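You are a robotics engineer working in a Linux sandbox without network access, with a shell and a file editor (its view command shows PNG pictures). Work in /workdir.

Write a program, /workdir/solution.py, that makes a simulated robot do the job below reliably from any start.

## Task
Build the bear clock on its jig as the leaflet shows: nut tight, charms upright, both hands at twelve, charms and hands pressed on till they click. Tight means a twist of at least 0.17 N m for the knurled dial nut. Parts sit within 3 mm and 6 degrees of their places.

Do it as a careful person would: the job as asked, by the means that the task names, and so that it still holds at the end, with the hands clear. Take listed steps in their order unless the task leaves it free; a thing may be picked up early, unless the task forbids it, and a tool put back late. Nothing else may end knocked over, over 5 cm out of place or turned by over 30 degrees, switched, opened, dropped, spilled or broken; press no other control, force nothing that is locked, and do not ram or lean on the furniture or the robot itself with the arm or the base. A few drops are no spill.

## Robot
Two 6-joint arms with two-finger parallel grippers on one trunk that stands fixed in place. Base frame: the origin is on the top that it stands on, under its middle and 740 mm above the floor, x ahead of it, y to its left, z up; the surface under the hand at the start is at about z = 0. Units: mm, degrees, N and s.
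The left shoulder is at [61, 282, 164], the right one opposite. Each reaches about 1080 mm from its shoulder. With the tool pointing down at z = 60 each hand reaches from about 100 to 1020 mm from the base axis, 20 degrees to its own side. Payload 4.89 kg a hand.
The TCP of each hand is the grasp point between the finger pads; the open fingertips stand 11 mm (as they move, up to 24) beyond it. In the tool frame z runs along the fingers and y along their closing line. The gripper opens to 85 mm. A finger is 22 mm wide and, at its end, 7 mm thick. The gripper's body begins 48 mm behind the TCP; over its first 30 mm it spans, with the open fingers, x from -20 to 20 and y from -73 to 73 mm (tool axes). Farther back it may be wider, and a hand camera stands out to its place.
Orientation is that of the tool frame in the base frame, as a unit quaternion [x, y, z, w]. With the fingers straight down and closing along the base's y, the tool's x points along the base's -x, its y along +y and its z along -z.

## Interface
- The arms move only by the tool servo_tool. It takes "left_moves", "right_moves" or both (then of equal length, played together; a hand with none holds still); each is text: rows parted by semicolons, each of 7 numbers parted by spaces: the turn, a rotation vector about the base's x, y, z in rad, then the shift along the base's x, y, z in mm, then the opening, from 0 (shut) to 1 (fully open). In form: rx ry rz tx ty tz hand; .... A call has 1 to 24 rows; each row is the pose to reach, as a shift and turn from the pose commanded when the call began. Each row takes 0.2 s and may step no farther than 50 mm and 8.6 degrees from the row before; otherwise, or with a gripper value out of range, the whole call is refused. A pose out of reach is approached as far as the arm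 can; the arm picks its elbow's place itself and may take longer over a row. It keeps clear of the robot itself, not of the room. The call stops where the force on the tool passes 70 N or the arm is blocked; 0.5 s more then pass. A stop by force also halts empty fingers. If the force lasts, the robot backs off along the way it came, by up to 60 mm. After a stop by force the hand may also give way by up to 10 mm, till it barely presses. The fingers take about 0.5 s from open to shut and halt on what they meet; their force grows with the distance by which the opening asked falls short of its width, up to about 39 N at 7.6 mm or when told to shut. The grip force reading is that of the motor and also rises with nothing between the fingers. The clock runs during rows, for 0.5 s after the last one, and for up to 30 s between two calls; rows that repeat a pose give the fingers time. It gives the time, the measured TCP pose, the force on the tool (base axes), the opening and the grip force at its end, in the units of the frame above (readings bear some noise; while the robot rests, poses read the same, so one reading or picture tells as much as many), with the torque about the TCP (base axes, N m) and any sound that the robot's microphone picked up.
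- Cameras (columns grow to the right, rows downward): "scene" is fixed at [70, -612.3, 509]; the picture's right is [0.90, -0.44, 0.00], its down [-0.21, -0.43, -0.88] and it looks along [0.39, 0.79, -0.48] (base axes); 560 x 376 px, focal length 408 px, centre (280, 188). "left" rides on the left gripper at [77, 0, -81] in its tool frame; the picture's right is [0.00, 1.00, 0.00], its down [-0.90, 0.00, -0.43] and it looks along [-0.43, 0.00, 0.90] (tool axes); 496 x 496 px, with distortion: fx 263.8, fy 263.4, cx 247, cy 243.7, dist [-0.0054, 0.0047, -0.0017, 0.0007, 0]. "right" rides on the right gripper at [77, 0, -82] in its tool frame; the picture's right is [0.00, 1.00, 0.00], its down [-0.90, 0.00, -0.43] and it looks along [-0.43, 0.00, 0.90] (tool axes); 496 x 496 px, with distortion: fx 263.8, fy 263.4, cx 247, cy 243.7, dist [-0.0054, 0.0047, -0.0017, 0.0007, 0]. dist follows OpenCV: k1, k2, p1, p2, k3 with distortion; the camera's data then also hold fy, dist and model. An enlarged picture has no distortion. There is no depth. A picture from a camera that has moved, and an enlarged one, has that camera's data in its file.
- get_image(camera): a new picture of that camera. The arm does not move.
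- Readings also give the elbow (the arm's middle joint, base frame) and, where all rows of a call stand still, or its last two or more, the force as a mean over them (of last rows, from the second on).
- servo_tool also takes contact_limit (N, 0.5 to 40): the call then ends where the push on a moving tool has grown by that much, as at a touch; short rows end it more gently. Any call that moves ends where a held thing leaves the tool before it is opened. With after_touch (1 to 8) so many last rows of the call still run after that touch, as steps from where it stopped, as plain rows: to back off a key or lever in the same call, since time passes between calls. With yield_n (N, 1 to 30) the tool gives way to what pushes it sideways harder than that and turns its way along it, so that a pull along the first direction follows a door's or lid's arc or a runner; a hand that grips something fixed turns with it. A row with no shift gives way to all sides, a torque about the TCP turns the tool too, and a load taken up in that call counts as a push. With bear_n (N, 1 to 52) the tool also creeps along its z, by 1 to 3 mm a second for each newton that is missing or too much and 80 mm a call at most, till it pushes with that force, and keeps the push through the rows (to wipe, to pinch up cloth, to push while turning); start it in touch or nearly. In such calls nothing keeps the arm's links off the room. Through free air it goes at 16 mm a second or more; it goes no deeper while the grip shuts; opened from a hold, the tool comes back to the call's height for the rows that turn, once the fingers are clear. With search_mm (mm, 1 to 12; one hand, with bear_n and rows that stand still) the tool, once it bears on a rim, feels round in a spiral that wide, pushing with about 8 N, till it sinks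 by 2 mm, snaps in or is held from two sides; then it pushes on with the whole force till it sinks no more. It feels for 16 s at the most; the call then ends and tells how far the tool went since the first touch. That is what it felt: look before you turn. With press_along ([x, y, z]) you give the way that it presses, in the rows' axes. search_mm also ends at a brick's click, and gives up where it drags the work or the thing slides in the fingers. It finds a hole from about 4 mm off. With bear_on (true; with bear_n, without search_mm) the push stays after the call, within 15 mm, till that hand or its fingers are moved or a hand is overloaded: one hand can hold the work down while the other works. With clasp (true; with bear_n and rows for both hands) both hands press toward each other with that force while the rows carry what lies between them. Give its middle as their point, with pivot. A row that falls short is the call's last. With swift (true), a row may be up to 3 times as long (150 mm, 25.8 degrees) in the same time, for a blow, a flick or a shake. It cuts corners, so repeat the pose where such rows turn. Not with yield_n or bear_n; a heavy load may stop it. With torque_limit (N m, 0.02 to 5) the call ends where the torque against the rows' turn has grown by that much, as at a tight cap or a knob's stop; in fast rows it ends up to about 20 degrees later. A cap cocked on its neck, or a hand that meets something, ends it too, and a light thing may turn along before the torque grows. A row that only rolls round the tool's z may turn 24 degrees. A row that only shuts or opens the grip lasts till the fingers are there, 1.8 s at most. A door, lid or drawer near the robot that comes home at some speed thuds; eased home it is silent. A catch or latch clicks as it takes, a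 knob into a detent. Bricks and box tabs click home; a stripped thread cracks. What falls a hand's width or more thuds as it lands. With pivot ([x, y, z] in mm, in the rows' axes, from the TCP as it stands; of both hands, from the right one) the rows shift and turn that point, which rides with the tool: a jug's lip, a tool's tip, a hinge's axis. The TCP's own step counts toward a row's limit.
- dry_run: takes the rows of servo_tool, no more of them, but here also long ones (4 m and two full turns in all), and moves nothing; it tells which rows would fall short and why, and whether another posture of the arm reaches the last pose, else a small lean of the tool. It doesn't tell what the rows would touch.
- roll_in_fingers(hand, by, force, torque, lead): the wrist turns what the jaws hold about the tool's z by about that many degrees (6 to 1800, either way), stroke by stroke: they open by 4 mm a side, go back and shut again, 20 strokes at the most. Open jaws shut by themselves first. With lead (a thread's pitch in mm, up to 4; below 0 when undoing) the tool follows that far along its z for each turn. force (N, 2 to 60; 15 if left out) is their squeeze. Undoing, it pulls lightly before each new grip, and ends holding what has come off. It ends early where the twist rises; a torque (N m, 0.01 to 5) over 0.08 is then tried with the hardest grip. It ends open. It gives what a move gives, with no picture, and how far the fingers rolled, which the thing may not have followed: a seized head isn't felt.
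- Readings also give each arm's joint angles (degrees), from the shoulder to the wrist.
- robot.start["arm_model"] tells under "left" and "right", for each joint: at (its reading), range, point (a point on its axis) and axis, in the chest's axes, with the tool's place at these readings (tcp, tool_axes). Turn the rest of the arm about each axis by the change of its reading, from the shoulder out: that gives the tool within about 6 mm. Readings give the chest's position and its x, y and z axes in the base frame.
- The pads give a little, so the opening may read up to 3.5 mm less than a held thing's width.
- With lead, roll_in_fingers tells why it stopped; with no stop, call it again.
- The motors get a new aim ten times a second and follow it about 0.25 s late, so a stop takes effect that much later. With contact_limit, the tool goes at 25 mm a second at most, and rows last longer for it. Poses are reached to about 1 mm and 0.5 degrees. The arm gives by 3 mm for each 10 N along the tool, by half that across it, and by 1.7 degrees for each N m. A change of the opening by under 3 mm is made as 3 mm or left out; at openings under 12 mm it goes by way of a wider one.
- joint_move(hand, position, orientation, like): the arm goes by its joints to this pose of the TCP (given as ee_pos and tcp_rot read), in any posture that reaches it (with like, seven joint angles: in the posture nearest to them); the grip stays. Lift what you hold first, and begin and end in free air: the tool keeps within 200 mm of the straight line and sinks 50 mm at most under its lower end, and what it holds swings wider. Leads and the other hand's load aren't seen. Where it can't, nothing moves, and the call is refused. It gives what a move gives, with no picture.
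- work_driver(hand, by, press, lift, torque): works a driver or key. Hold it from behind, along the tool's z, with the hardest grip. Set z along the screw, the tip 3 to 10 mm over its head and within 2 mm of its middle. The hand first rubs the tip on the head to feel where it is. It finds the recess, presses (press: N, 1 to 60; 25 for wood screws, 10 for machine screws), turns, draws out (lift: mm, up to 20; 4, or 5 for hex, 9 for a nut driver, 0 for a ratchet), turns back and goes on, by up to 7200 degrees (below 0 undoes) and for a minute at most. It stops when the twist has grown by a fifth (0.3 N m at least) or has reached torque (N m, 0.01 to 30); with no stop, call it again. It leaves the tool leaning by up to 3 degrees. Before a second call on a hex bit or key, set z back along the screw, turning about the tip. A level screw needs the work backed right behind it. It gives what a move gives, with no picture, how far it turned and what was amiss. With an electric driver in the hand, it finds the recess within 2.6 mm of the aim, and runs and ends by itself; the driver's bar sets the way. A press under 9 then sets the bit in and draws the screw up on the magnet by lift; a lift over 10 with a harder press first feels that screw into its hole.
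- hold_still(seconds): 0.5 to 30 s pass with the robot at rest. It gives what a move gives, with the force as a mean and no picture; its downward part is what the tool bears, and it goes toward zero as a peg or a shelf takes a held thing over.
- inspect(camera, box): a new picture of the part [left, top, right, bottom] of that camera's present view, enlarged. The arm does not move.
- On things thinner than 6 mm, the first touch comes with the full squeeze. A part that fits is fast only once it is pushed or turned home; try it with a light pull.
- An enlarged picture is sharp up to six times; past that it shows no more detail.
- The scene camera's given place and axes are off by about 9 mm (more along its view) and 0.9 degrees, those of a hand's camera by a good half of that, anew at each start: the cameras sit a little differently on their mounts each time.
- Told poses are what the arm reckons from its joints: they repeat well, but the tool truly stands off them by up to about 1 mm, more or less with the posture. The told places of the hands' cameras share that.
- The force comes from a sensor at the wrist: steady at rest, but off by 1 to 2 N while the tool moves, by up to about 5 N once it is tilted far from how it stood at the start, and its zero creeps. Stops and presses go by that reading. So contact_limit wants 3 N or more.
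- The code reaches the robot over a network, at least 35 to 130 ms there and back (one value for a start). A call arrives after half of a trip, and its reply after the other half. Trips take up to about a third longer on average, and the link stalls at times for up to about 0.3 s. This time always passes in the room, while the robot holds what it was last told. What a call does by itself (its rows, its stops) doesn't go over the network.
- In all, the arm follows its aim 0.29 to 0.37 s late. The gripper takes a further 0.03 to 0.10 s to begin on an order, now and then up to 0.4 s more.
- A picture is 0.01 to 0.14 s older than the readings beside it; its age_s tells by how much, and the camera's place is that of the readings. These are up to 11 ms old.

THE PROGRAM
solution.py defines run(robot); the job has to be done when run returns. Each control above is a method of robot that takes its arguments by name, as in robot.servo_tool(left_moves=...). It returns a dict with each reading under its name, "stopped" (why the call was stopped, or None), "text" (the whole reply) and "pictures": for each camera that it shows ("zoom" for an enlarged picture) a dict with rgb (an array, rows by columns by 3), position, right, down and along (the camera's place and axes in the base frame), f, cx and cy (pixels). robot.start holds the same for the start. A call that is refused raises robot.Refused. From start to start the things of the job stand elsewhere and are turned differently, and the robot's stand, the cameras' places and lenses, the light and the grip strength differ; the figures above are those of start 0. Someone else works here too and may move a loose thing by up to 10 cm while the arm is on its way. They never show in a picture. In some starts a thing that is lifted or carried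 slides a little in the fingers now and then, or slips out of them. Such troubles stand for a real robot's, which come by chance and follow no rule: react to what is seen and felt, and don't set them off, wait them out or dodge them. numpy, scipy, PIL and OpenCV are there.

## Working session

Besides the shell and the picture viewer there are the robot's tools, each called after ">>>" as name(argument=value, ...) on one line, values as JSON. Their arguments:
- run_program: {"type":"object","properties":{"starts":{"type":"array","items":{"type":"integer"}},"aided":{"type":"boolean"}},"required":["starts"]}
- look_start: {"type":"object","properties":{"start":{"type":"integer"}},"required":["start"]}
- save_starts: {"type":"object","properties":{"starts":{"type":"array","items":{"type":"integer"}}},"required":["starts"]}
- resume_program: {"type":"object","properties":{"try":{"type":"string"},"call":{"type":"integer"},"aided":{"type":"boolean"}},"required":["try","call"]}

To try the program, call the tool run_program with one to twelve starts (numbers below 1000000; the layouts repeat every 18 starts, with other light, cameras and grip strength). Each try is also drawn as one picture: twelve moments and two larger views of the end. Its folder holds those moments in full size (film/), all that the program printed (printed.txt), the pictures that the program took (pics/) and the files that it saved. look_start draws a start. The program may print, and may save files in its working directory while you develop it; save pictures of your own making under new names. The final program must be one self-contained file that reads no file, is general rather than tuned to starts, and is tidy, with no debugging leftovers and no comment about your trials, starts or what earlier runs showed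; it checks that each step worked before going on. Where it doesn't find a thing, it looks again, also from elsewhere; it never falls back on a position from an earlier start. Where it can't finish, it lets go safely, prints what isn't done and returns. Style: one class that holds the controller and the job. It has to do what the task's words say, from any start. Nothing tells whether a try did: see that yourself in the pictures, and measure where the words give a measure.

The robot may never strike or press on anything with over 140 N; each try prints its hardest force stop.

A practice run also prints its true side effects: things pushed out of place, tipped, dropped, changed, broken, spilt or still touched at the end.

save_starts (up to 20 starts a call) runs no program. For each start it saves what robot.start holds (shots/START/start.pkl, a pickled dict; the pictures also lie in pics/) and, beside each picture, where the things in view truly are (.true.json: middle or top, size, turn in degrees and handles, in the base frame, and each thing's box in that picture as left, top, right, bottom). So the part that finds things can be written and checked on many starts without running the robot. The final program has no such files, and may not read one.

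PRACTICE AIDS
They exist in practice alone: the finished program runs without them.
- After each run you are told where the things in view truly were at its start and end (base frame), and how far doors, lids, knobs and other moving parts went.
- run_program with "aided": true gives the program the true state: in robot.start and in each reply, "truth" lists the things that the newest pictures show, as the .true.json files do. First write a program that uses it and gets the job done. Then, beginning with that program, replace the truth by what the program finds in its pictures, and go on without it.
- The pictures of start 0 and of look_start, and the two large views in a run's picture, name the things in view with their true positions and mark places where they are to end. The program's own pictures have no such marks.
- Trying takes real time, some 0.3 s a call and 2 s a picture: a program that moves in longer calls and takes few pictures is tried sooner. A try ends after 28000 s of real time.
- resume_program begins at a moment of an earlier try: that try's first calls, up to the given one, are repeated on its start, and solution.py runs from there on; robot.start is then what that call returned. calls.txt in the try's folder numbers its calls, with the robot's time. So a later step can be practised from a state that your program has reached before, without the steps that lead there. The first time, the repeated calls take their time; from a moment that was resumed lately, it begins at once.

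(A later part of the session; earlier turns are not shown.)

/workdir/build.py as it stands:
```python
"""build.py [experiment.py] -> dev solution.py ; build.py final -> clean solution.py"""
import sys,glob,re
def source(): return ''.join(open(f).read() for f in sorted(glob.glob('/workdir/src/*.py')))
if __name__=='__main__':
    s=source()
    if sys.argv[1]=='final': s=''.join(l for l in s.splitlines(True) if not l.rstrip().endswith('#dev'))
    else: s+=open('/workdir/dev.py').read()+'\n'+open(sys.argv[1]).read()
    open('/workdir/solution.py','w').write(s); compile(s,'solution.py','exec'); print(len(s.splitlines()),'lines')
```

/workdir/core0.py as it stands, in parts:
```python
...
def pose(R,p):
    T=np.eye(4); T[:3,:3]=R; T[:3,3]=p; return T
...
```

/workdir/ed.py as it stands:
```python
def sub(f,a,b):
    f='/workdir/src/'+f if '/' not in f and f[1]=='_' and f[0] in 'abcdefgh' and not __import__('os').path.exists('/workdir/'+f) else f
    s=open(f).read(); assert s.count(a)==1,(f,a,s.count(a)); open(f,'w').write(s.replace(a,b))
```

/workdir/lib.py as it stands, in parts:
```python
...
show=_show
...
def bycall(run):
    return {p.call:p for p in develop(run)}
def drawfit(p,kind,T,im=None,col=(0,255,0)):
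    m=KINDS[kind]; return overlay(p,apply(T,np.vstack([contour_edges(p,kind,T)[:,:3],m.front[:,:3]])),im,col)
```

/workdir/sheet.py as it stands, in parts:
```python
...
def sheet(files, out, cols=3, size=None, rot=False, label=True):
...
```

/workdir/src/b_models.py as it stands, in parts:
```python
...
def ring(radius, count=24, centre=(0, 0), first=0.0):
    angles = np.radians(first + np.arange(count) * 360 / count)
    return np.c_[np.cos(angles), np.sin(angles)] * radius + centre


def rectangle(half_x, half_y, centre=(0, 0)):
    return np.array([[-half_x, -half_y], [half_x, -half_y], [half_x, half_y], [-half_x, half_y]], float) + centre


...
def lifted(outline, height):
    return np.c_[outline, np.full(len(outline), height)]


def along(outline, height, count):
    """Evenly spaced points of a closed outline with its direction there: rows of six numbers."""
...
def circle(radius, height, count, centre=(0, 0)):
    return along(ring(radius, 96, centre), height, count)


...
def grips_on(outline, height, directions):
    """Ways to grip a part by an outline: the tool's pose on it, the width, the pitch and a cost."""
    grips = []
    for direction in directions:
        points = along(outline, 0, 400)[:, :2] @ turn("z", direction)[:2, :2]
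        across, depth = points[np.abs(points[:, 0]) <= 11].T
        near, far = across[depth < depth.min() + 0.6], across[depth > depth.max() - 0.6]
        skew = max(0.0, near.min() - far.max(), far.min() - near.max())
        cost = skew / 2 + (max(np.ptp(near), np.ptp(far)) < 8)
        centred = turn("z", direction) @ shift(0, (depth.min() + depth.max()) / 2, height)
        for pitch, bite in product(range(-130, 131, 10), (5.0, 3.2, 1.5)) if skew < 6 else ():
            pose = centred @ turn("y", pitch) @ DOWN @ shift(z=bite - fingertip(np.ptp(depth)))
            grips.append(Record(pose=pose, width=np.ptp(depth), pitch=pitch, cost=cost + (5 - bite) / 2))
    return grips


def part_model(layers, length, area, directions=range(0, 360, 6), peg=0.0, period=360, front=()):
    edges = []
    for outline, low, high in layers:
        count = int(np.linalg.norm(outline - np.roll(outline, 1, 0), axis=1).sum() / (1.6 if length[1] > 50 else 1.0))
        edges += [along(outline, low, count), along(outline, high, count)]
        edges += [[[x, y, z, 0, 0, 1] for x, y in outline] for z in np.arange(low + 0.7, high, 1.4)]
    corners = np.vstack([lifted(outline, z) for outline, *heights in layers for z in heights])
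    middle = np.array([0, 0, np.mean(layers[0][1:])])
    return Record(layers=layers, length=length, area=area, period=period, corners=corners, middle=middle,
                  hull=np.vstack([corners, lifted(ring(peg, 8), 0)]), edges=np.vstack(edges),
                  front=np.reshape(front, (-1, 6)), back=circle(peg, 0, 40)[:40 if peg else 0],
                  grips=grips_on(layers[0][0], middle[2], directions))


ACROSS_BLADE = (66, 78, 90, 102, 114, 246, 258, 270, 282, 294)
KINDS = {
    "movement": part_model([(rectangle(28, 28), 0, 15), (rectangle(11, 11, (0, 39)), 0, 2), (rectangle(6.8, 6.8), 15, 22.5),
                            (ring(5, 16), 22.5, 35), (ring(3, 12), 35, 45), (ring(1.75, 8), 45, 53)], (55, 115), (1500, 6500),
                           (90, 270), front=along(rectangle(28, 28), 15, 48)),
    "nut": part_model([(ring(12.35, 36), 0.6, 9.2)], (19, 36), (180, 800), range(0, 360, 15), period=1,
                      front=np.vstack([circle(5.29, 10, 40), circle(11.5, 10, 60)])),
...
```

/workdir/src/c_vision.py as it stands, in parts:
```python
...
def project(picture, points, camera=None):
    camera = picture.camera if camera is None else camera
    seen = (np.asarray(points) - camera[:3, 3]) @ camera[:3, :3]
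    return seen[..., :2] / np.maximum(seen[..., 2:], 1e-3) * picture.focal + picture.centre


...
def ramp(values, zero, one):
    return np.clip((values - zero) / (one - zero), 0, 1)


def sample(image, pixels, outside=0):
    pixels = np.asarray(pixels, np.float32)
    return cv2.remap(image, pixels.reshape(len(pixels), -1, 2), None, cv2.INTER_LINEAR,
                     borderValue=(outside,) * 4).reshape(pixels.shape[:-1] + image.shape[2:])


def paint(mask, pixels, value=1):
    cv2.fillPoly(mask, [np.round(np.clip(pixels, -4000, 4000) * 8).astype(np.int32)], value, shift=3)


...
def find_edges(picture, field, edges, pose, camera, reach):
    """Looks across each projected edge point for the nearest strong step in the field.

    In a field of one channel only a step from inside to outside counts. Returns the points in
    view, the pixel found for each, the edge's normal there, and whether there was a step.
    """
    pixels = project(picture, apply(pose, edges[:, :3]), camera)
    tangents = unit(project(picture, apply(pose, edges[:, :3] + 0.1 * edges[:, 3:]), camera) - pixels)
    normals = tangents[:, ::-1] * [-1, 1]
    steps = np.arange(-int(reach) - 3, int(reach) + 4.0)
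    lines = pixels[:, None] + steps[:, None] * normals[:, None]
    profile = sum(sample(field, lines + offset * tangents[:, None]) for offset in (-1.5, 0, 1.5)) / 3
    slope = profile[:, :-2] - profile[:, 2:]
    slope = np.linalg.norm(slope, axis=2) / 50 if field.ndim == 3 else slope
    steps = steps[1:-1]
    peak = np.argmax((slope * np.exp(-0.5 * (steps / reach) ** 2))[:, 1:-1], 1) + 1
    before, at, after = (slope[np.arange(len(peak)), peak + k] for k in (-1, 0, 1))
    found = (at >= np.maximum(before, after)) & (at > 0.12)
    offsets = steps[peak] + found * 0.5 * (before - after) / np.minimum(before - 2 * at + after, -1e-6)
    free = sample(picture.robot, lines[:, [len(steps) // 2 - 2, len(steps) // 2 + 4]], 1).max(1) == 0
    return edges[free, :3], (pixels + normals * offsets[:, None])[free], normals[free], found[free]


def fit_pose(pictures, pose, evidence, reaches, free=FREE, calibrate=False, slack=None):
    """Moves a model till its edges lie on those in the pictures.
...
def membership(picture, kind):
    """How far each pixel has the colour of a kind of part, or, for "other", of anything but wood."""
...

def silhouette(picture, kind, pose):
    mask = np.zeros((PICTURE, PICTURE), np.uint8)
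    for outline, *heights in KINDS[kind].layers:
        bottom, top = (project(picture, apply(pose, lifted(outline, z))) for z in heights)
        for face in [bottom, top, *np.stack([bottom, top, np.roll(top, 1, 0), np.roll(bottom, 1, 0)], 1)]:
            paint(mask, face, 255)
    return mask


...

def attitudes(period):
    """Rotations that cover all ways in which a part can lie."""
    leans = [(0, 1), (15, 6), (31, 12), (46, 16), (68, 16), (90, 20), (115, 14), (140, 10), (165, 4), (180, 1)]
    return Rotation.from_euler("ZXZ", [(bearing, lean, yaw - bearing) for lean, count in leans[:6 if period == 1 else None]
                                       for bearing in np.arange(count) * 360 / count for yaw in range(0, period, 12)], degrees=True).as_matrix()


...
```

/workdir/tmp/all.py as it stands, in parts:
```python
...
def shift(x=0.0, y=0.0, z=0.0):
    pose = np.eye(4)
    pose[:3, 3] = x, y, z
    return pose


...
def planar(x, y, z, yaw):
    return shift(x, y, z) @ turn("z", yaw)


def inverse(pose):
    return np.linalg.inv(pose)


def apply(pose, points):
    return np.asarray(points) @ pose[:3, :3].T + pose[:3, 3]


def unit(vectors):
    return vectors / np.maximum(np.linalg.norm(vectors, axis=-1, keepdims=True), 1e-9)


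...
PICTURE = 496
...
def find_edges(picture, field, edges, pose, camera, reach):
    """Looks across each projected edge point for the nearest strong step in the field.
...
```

View /workdir/tmp/a.png

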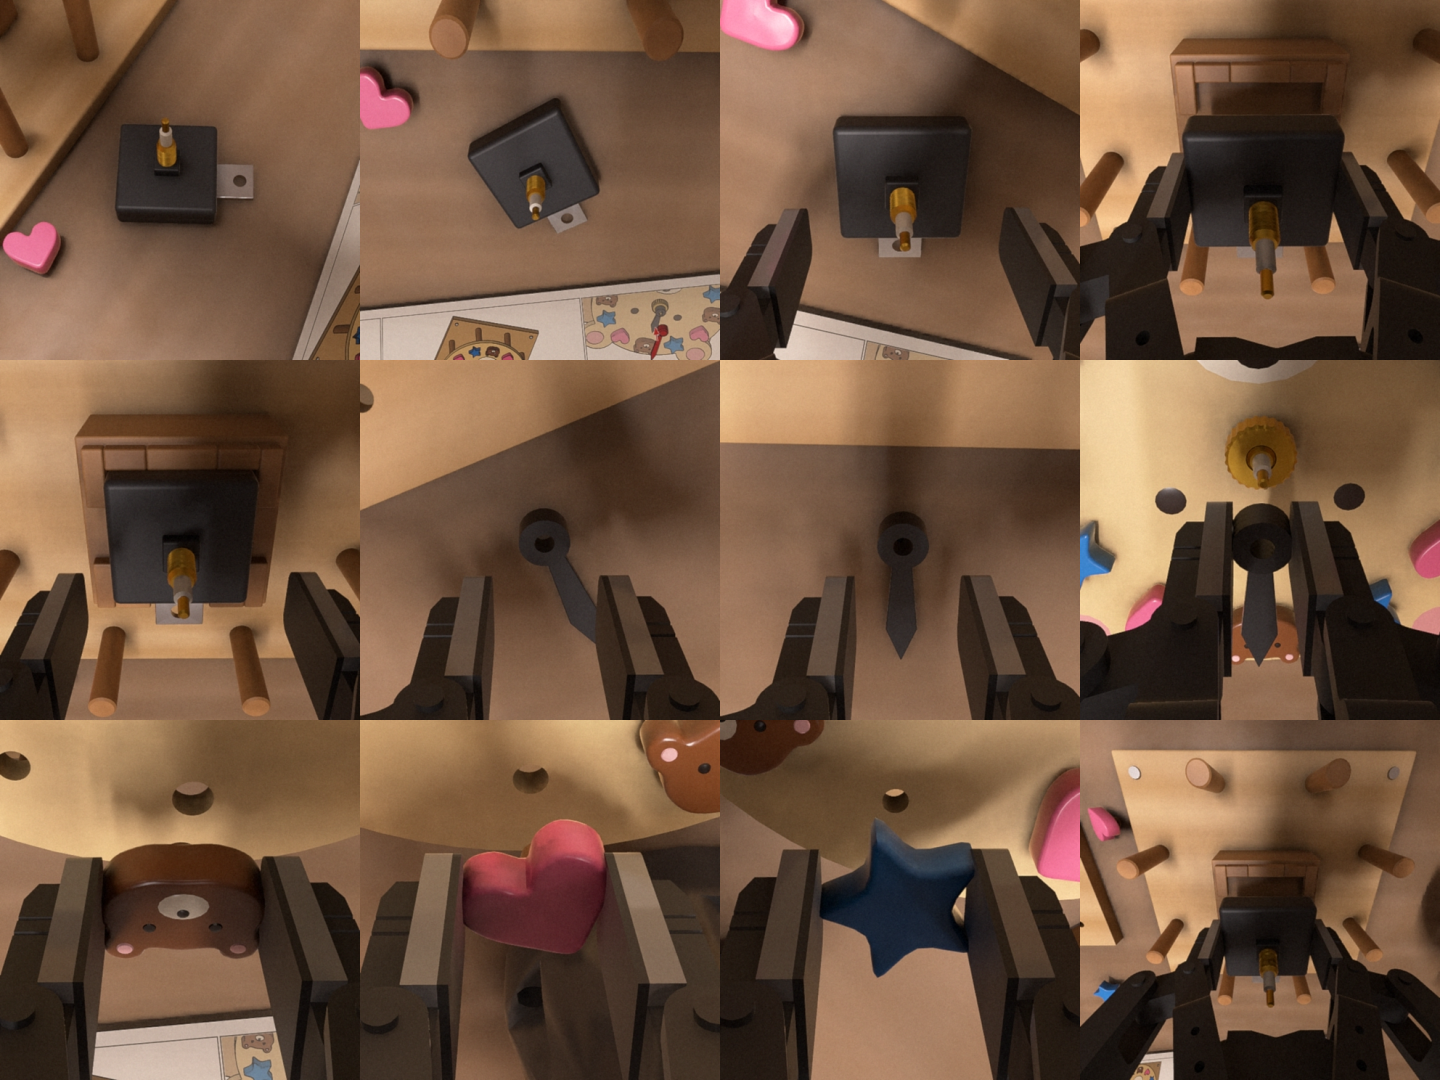

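```bash
cd /workdir && export OMP_NUM_THREADS=1 && python3 - <<'E'
from ed import sub
f='/workdir/src/c_vision.py'
sub(f,'''    slope = np.linalg.norm(slope, axis=2) / 50 if field.ndim == 3 else slope
''','''    if field.ndim == 3:
        slope = np.linalg.norm(slope, axis=2) / np.clip(0.4 * profile.mean((1, 2)), 22, 50)[:, None]
''')
a=open(f).read(); i=a.index('def silhouette('); j=a.index('def attitudes(')
a=a[:i]+'''def silhouette(picture, layers, pose):
    mask = np.zeros((PICTURE, PICTURE), np.uint8)
    for outline, *heights in layers:
        bottom, top = (project(picture, apply(pose, lifted(outline, z))) for z in heights)
        for face in [bottom, top, *np.stack([bottom, top, np.roll(top, 1, 0), np.roll(bottom, 1, 0)], 1)]:
            paint(mask, face, 255)
    return mask


def contour_edges(picture, shape, pose):
    """The edge points of a shape that form its contour in the picture, each with the outside on its left."""
    pixels = project(picture, apply(pose, shape.edges[:, :3]))
    normals = unit(project(picture, apply(pose, shape.edges[:, :3] + 0.1 * shape.edges[:, 3:])) - pixels)[:, ::-1] * [-1, 1]
    behind, ahead = sample(silhouette(picture, shape.layers, pose), pixels[:, None] + np.array([[-1.6], [1.6]]) * normals[:, None]).T / 255
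    return np.c_[shape.edges[:, :3], shape.edges[:, 3:] * np.sign(behind - ahead)[:, None]][np.abs(behind - ahead) > 0.6]


def fit_part(pictures, kind, pose, slack, axes=np.eye(4), by_colour=False):
    """Fits a part to the edges in the pictures; returns its pose and a merit up to 1.

    slack tells how far it may be off, along and about the axes. by_colour first draws a rough pose
    on to the patch of the part's colour, and counts the colour in the merit.
    """
    model, centring = KINDS[kind], shift(*KINDS[kind].middle)
    centring[:3, :3] = pose[:3, :3].T @ axes[:3, :3]
    back = inverse(centring)

    def centred(edges):
        return np.c_[apply(back, edges[:, :3]), edges[:, 3:] @ centring[:3, :3]]

    def coloured(picture, now):
        if kind not in picture.fields:
            picture.fields[kind] = cv2.GaussianBlur(membership(picture, kind), (0, 0), 1.2)
        return picture.fields[kind], centred(contour_edges(picture, model, now @ back))

    def sharp(picture, now):
        facing = apply(inverse(now @ back), picture.camera[:3, 3])[2] > model.middle[2]
        edges = [contour_edges(picture, shape, now @ back) for shape in [model] + model.details * int(facing)]
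        return picture.smooth, centred(np.vstack(edges + [model.front if facing else model.back]))

    now = pose @ centring
    if by_colour:
        now = fit_pose(pictures, now, coloured, (4, 2.5, 1.5), slack=np.divide(slack, [1, 1, 1, 20, 20, 1]))[0]
    now, merit, _ = fit_pose(pictures, now, sharp, (3.0, 2.0, 1.5, 0.9, 0.6, 0.4)[by_colour:], slack=slack)
    if by_colour:
        shown = np.concatenate([picture.fields[kind][silhouette(picture, model.layers, now @ back) > 0] for picture in pictures])
        merit *= ramp(shown.sum() / max(1, len(shown)), 0.1, 0.45)
    return now @ back, merit


'''+a[j:]
open(f,'w').write(a)

f='/workdir/src/b_models.py'
a=open(f).read(); i=a.index('def part_model('); j=a.index('ACROSS_BLADE =')
a=a[:i]+'''def shape_of(layers, spacing=1.0):
    edges = []
    for outline, low, high in layers:
        count = int(np.linalg.norm(outline - np.roll(outline, 1, 0), axis=1).sum() / spacing)
        edges += [along(outline, low, count), along(outline, high, count)]
        edges += [[[x, y, z, 0, 0, 1] for x, y in outline] for z in np.arange(low + 0.7, high, 1.4 * spacing)]
    return Record(layers=layers, edges=np.vstack(edges))


def part_model(layers, length, area, directions=range(0, 360, 6), peg=0.0, period=360, front=(), details=()):
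    corners = np.vstack([lifted(outline, z) for outline, *heights in layers for z in heights])
    middle = np.array([0, 0, np.mean(layers[0][1:])])
    return Record(**vars(shape_of(layers, 1.6 if length[1] > 50 else 1.0)), length=length, area=area, period=period,
                  corners=corners, middle=middle, hull=np.vstack([corners, lifted(ring(peg, 8), 0)]),
                  front=np.reshape(front, (-1, 6)), back=circle(peg, 0, 40)[:40 if peg else 0],
                  details=[shape_of(layers, 0.7) for layers in details], grips=grips_on(layers[0][0], middle[2], directions))


def rounded_square(half, radius):
    return np.vstack([ring(radius, 12, corner, 180 + 90 * index)[:4] for index, corner in enumerate(rectangle(half - radius, half - radius))])


SPINDLE = [(ring(5, 16), 22.5, 35), (ring(3, 12), 35, 45), (ring(1.75, 8), 45, 53)]
'''+a[j:]
i=a.index('    "movement": part_model'); j=a.index('    "nut": part_model')
a=a[:i]+'''    "movement": part_model([(rounded_square(28, 2.5), 1.2, 13.8), (rectangle(11, 11, (0, 39)), 0, 2), *SPINDLE],
                           (55, 115), (1500, 6500), (90, 270), details=[SPINDLE]),
'''+a[j:]
a=a.replace("cost = skew / 2 + (max(np.ptp(near), np.ptp(far)) < 8)","cost = skew + 2.5 * (max(np.ptp(near), np.ptp(far)) < 8)")
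open(f,'w').write(a)
sub('/workdir/lib.py','contour_edges(p,kind,T)[:,:3],m.front[:,:3]]','contour_edges(p,s,T)[:,:3] for s in [m]+m.details]+[m.front[:,:3]]')
sub('/workdir/t_fit.py','contour_edges(p,kind,T)','contour_edges(p,KINDS[kind],T)')
E
cat > m_mov.py <<'E'
from lib import *
import re
P=bycall('020_start5'); L=[l for l in open('runs/020_start5/log.txt') if 'examined' in l and '] 3 ' in l]
sets=[]
for l in L[:7]:
    n=int(l.split()[0]); v=[float(x) for x in re.findall(r"\('\((\S+) (\S+) \S+ yaw (\S+)",l)[0]]
    ps=[P[c] for c in (n-4,n-2,n) if c in P]
    T,m=fit_part(ps,'movement',planar(v[0],v[1],0,v[2]),(5,5,5,.02,.02,5)); sets.append((ps,T)); print(n,show(T),m)
ims=[]
for ps,T in sets[:2]:
    for p in ps:
        u=project(p,apply(T,[0,0,15])).astype(int); k=3
        q=Record(**vars(p)); q.focal=p.focal*k; q.centre=(p.centre-(u-82)+0.5)*k-0.5; q.rgb=cv2.resize(p.rgb[u[1]-82:u[1]+83,u[0]-82:u[0]+83],None,fx=k,fy=k,interpolation=cv2.INTER_CUBIC)
        q.rgb=(255*(q.rgb/255.)**0.6).astype(np.uint8)
        ims.append(drawfit(q,'movement',T))
sheet(ims,'tmp/a.png',3,495)
E
python3 m_mov.py
```

```text
33 (486.7 117.7 0.2 yaw 98.3 tilt 0.0) 0.7030141843971631
52 (397.8 -171.9 0.2 yaw 90.2 tilt 0.0) 0.775330396475771
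71 (416.9 -172.5 0.1 yaw 89.9 tilt 0.0) 0.7502287282708143
90 (377.4 -172.2 0.3 yaw 90.1 tilt 0.0) 0.7627573858549687
109 (377.2 -172.3 0.4 yaw 89.8 tilt 0.0) 0.7304270462633452
128 (397.1 -172.1 0.4 yaw 90.2 tilt 0.0) 0.7541703248463565
147 (417.4 -132.1 0.4 yaw 90.1 tilt 0.0) 0.7519650655021834
```

View /workdir/tmp/a.png

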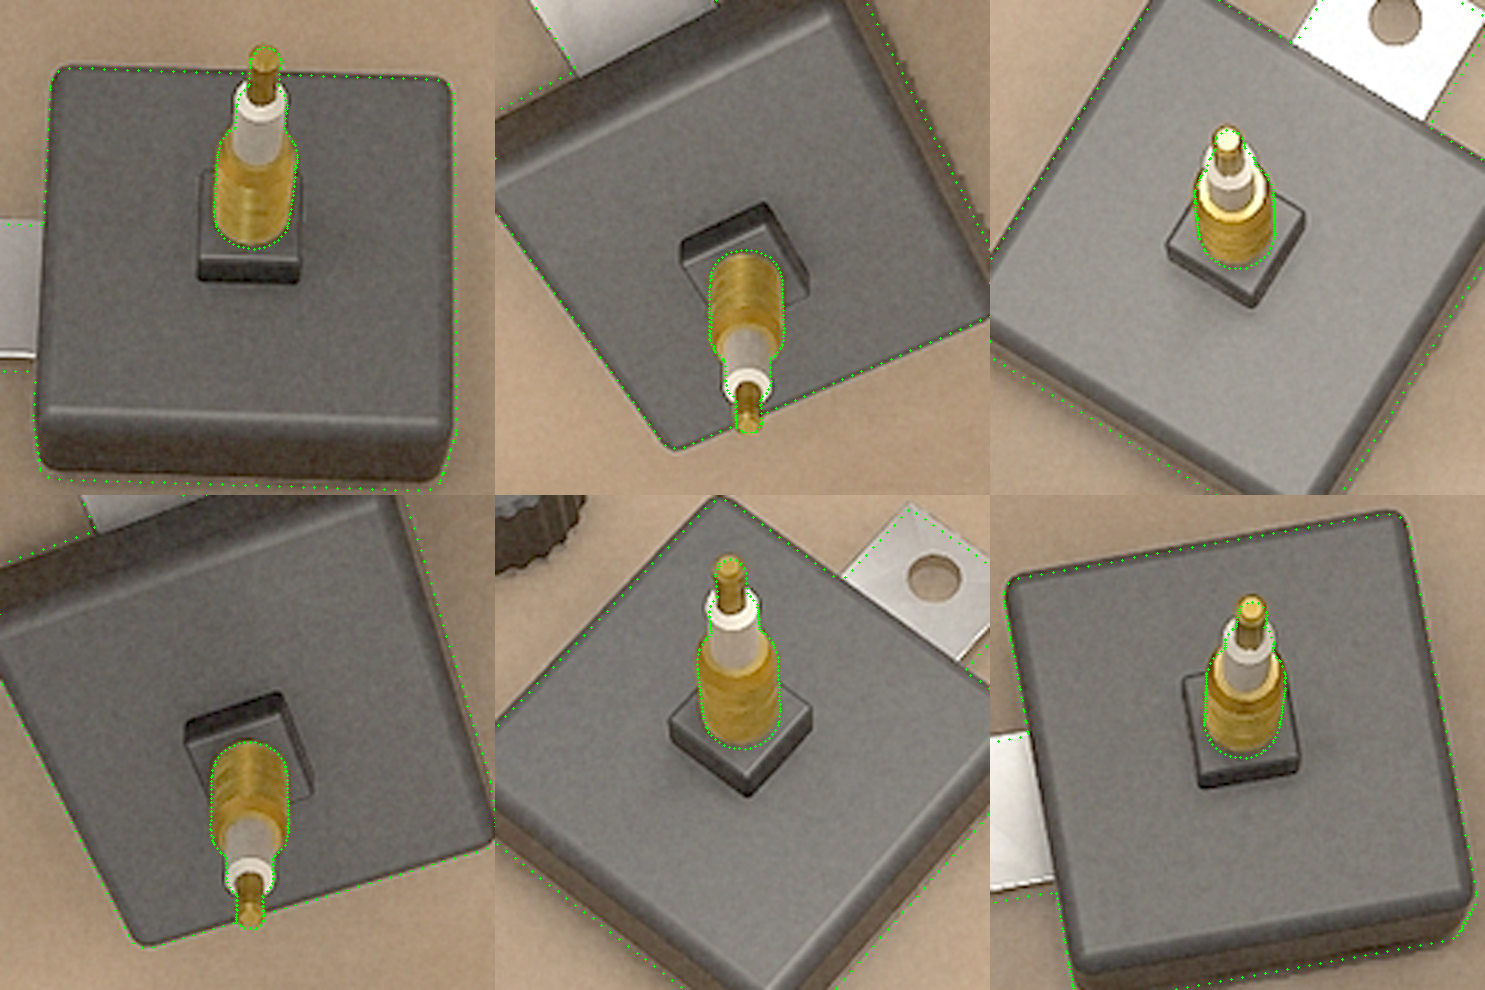

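```bash
cd /workdir && export OMP_NUM_THREADS=1 && cat > m_mov2.py <<'E'
exec(open('m_mov.py').read().split('ims=[]')[0].replace("print(n,show(T),m)","pass"))
x=dict(half=28,rad=2.5,low=3,high=14.2,hx=11,hy=50,h0=1,h1=2.5,r1=5,z1=22.5,z2=35,r2=3,z3=45,r3=1.75,z4=53)
def make(x):
    S=[(ring(x['r1'],16),x['z1'],x['z2']),(ring(x['r2'],12),x['z2'],x['z3']),(ring(x['r3'],8),x['z3'],x['z4'])]
    L=[(rounded_square(x['half'],x['rad']),x['low'],x['high']),(rectangle(x['hx'],(x['hy']-26)/2,(0,(x['hy']+26)/2)),x['h0'],x['h1']),*S]
    return shape_of(L,1.6),shape_of(S,0.7)
def cost(x):
    sh=make(x); out=[]
    for ps,T in sets:
        for p in ps:
            for s in sh:
                e=contour_edges(p,s,T); pts,pix,n,found=find_edges(p,p.smooth,e,T,p.camera,4)
                r=((project(p,apply(T,pts))-pix)*n).sum(1); out.append(np.where(found,np.log1p((r/0.7)**2),3.0))
    return np.concatenate(out).mean()
for it,step in enumerate((0.8,0.4,0.3,0.15)):
    m=KINDS['movement']; a,b=make(x); m.layers,m.edges,m.details=a.layers,a.edges,[b]
    F=[fit_part(ps,'movement',T,(5,5,.001,.02,.02,5)) for ps,T in sets]; sets=[(ps,shift(z=-f[0][2,3])@f[0]) for (ps,_),f in zip(sets,F)]
    c=cost(x)
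    for k in x:
        for d in (step,-step):
            d*=0.4 if k[0]=='r' and k!='rad' or k in('half','hx') else 1
            while True:
                y=dict(x); y[k]+=d; e=cost(y)
                if e<c: x,c=y,e
                else: break
    print(round(c,3),np.mean([f[1] for f in F]).round(2),{k:round(v,2) for k,v in x.items()})
E
time python3 m_mov2.py
```

```text
0.975 0.72 {'half': 28, 'rad': 3.3, 'low': 3.8, 'high': 15.0, 'hx': 10.68, 'hy': 49.2, 'h0': 1, 'h1': 4.9, 'r1': 5, 'z1': 24.1, 'z2': 34.2, 'r2': 3, 'z3': 45.8, 'r3': 1.75, 'z4': 53.8}
0.894 0.77 {'half': 28, 'rad': 2.9, 'low': 3.8, 'high': 15.0, 'hx': 10.36, 'hy': 49.2, 'h0': 1.4, 'h1': 4.9, 'r1': 5, 'z1': 24.1, 'z2': 34.2, 'r2': 3.16, 'z3': 45.8, 'r3': 1.59, 'z4': 53.8}
0.878 0.79 {'half': 28, 'rad': 2.9, 'low': 3.8, 'high': 15.0, 'hx': 10.24, 'hy': 49.2, 'h0': 1.4, 'h1': 4.9, 'r1': 5, 'z1': 24.1, 'z2': 34.5, 'r2': 3.16, 'z3': 45.8, 'r3': 1.47, 'z4': 54.1}
0.863 0.81 {'half': 28, 'rad': 2.9, 'low': 3.65, 'high': 15.0, 'hx': 10.24, 'hy': 49.35, 'h0': 1.55, 'h1': 4.9, 'r1': 5, 'z1': 24.1, 'z2': 34.5, 'r2': 3.16, 'z3': 45.95, 'r3': 1.47, 'z4': 54.1}
real	0m15.133s
user	0m14.068s
sys	0m0.494s
```

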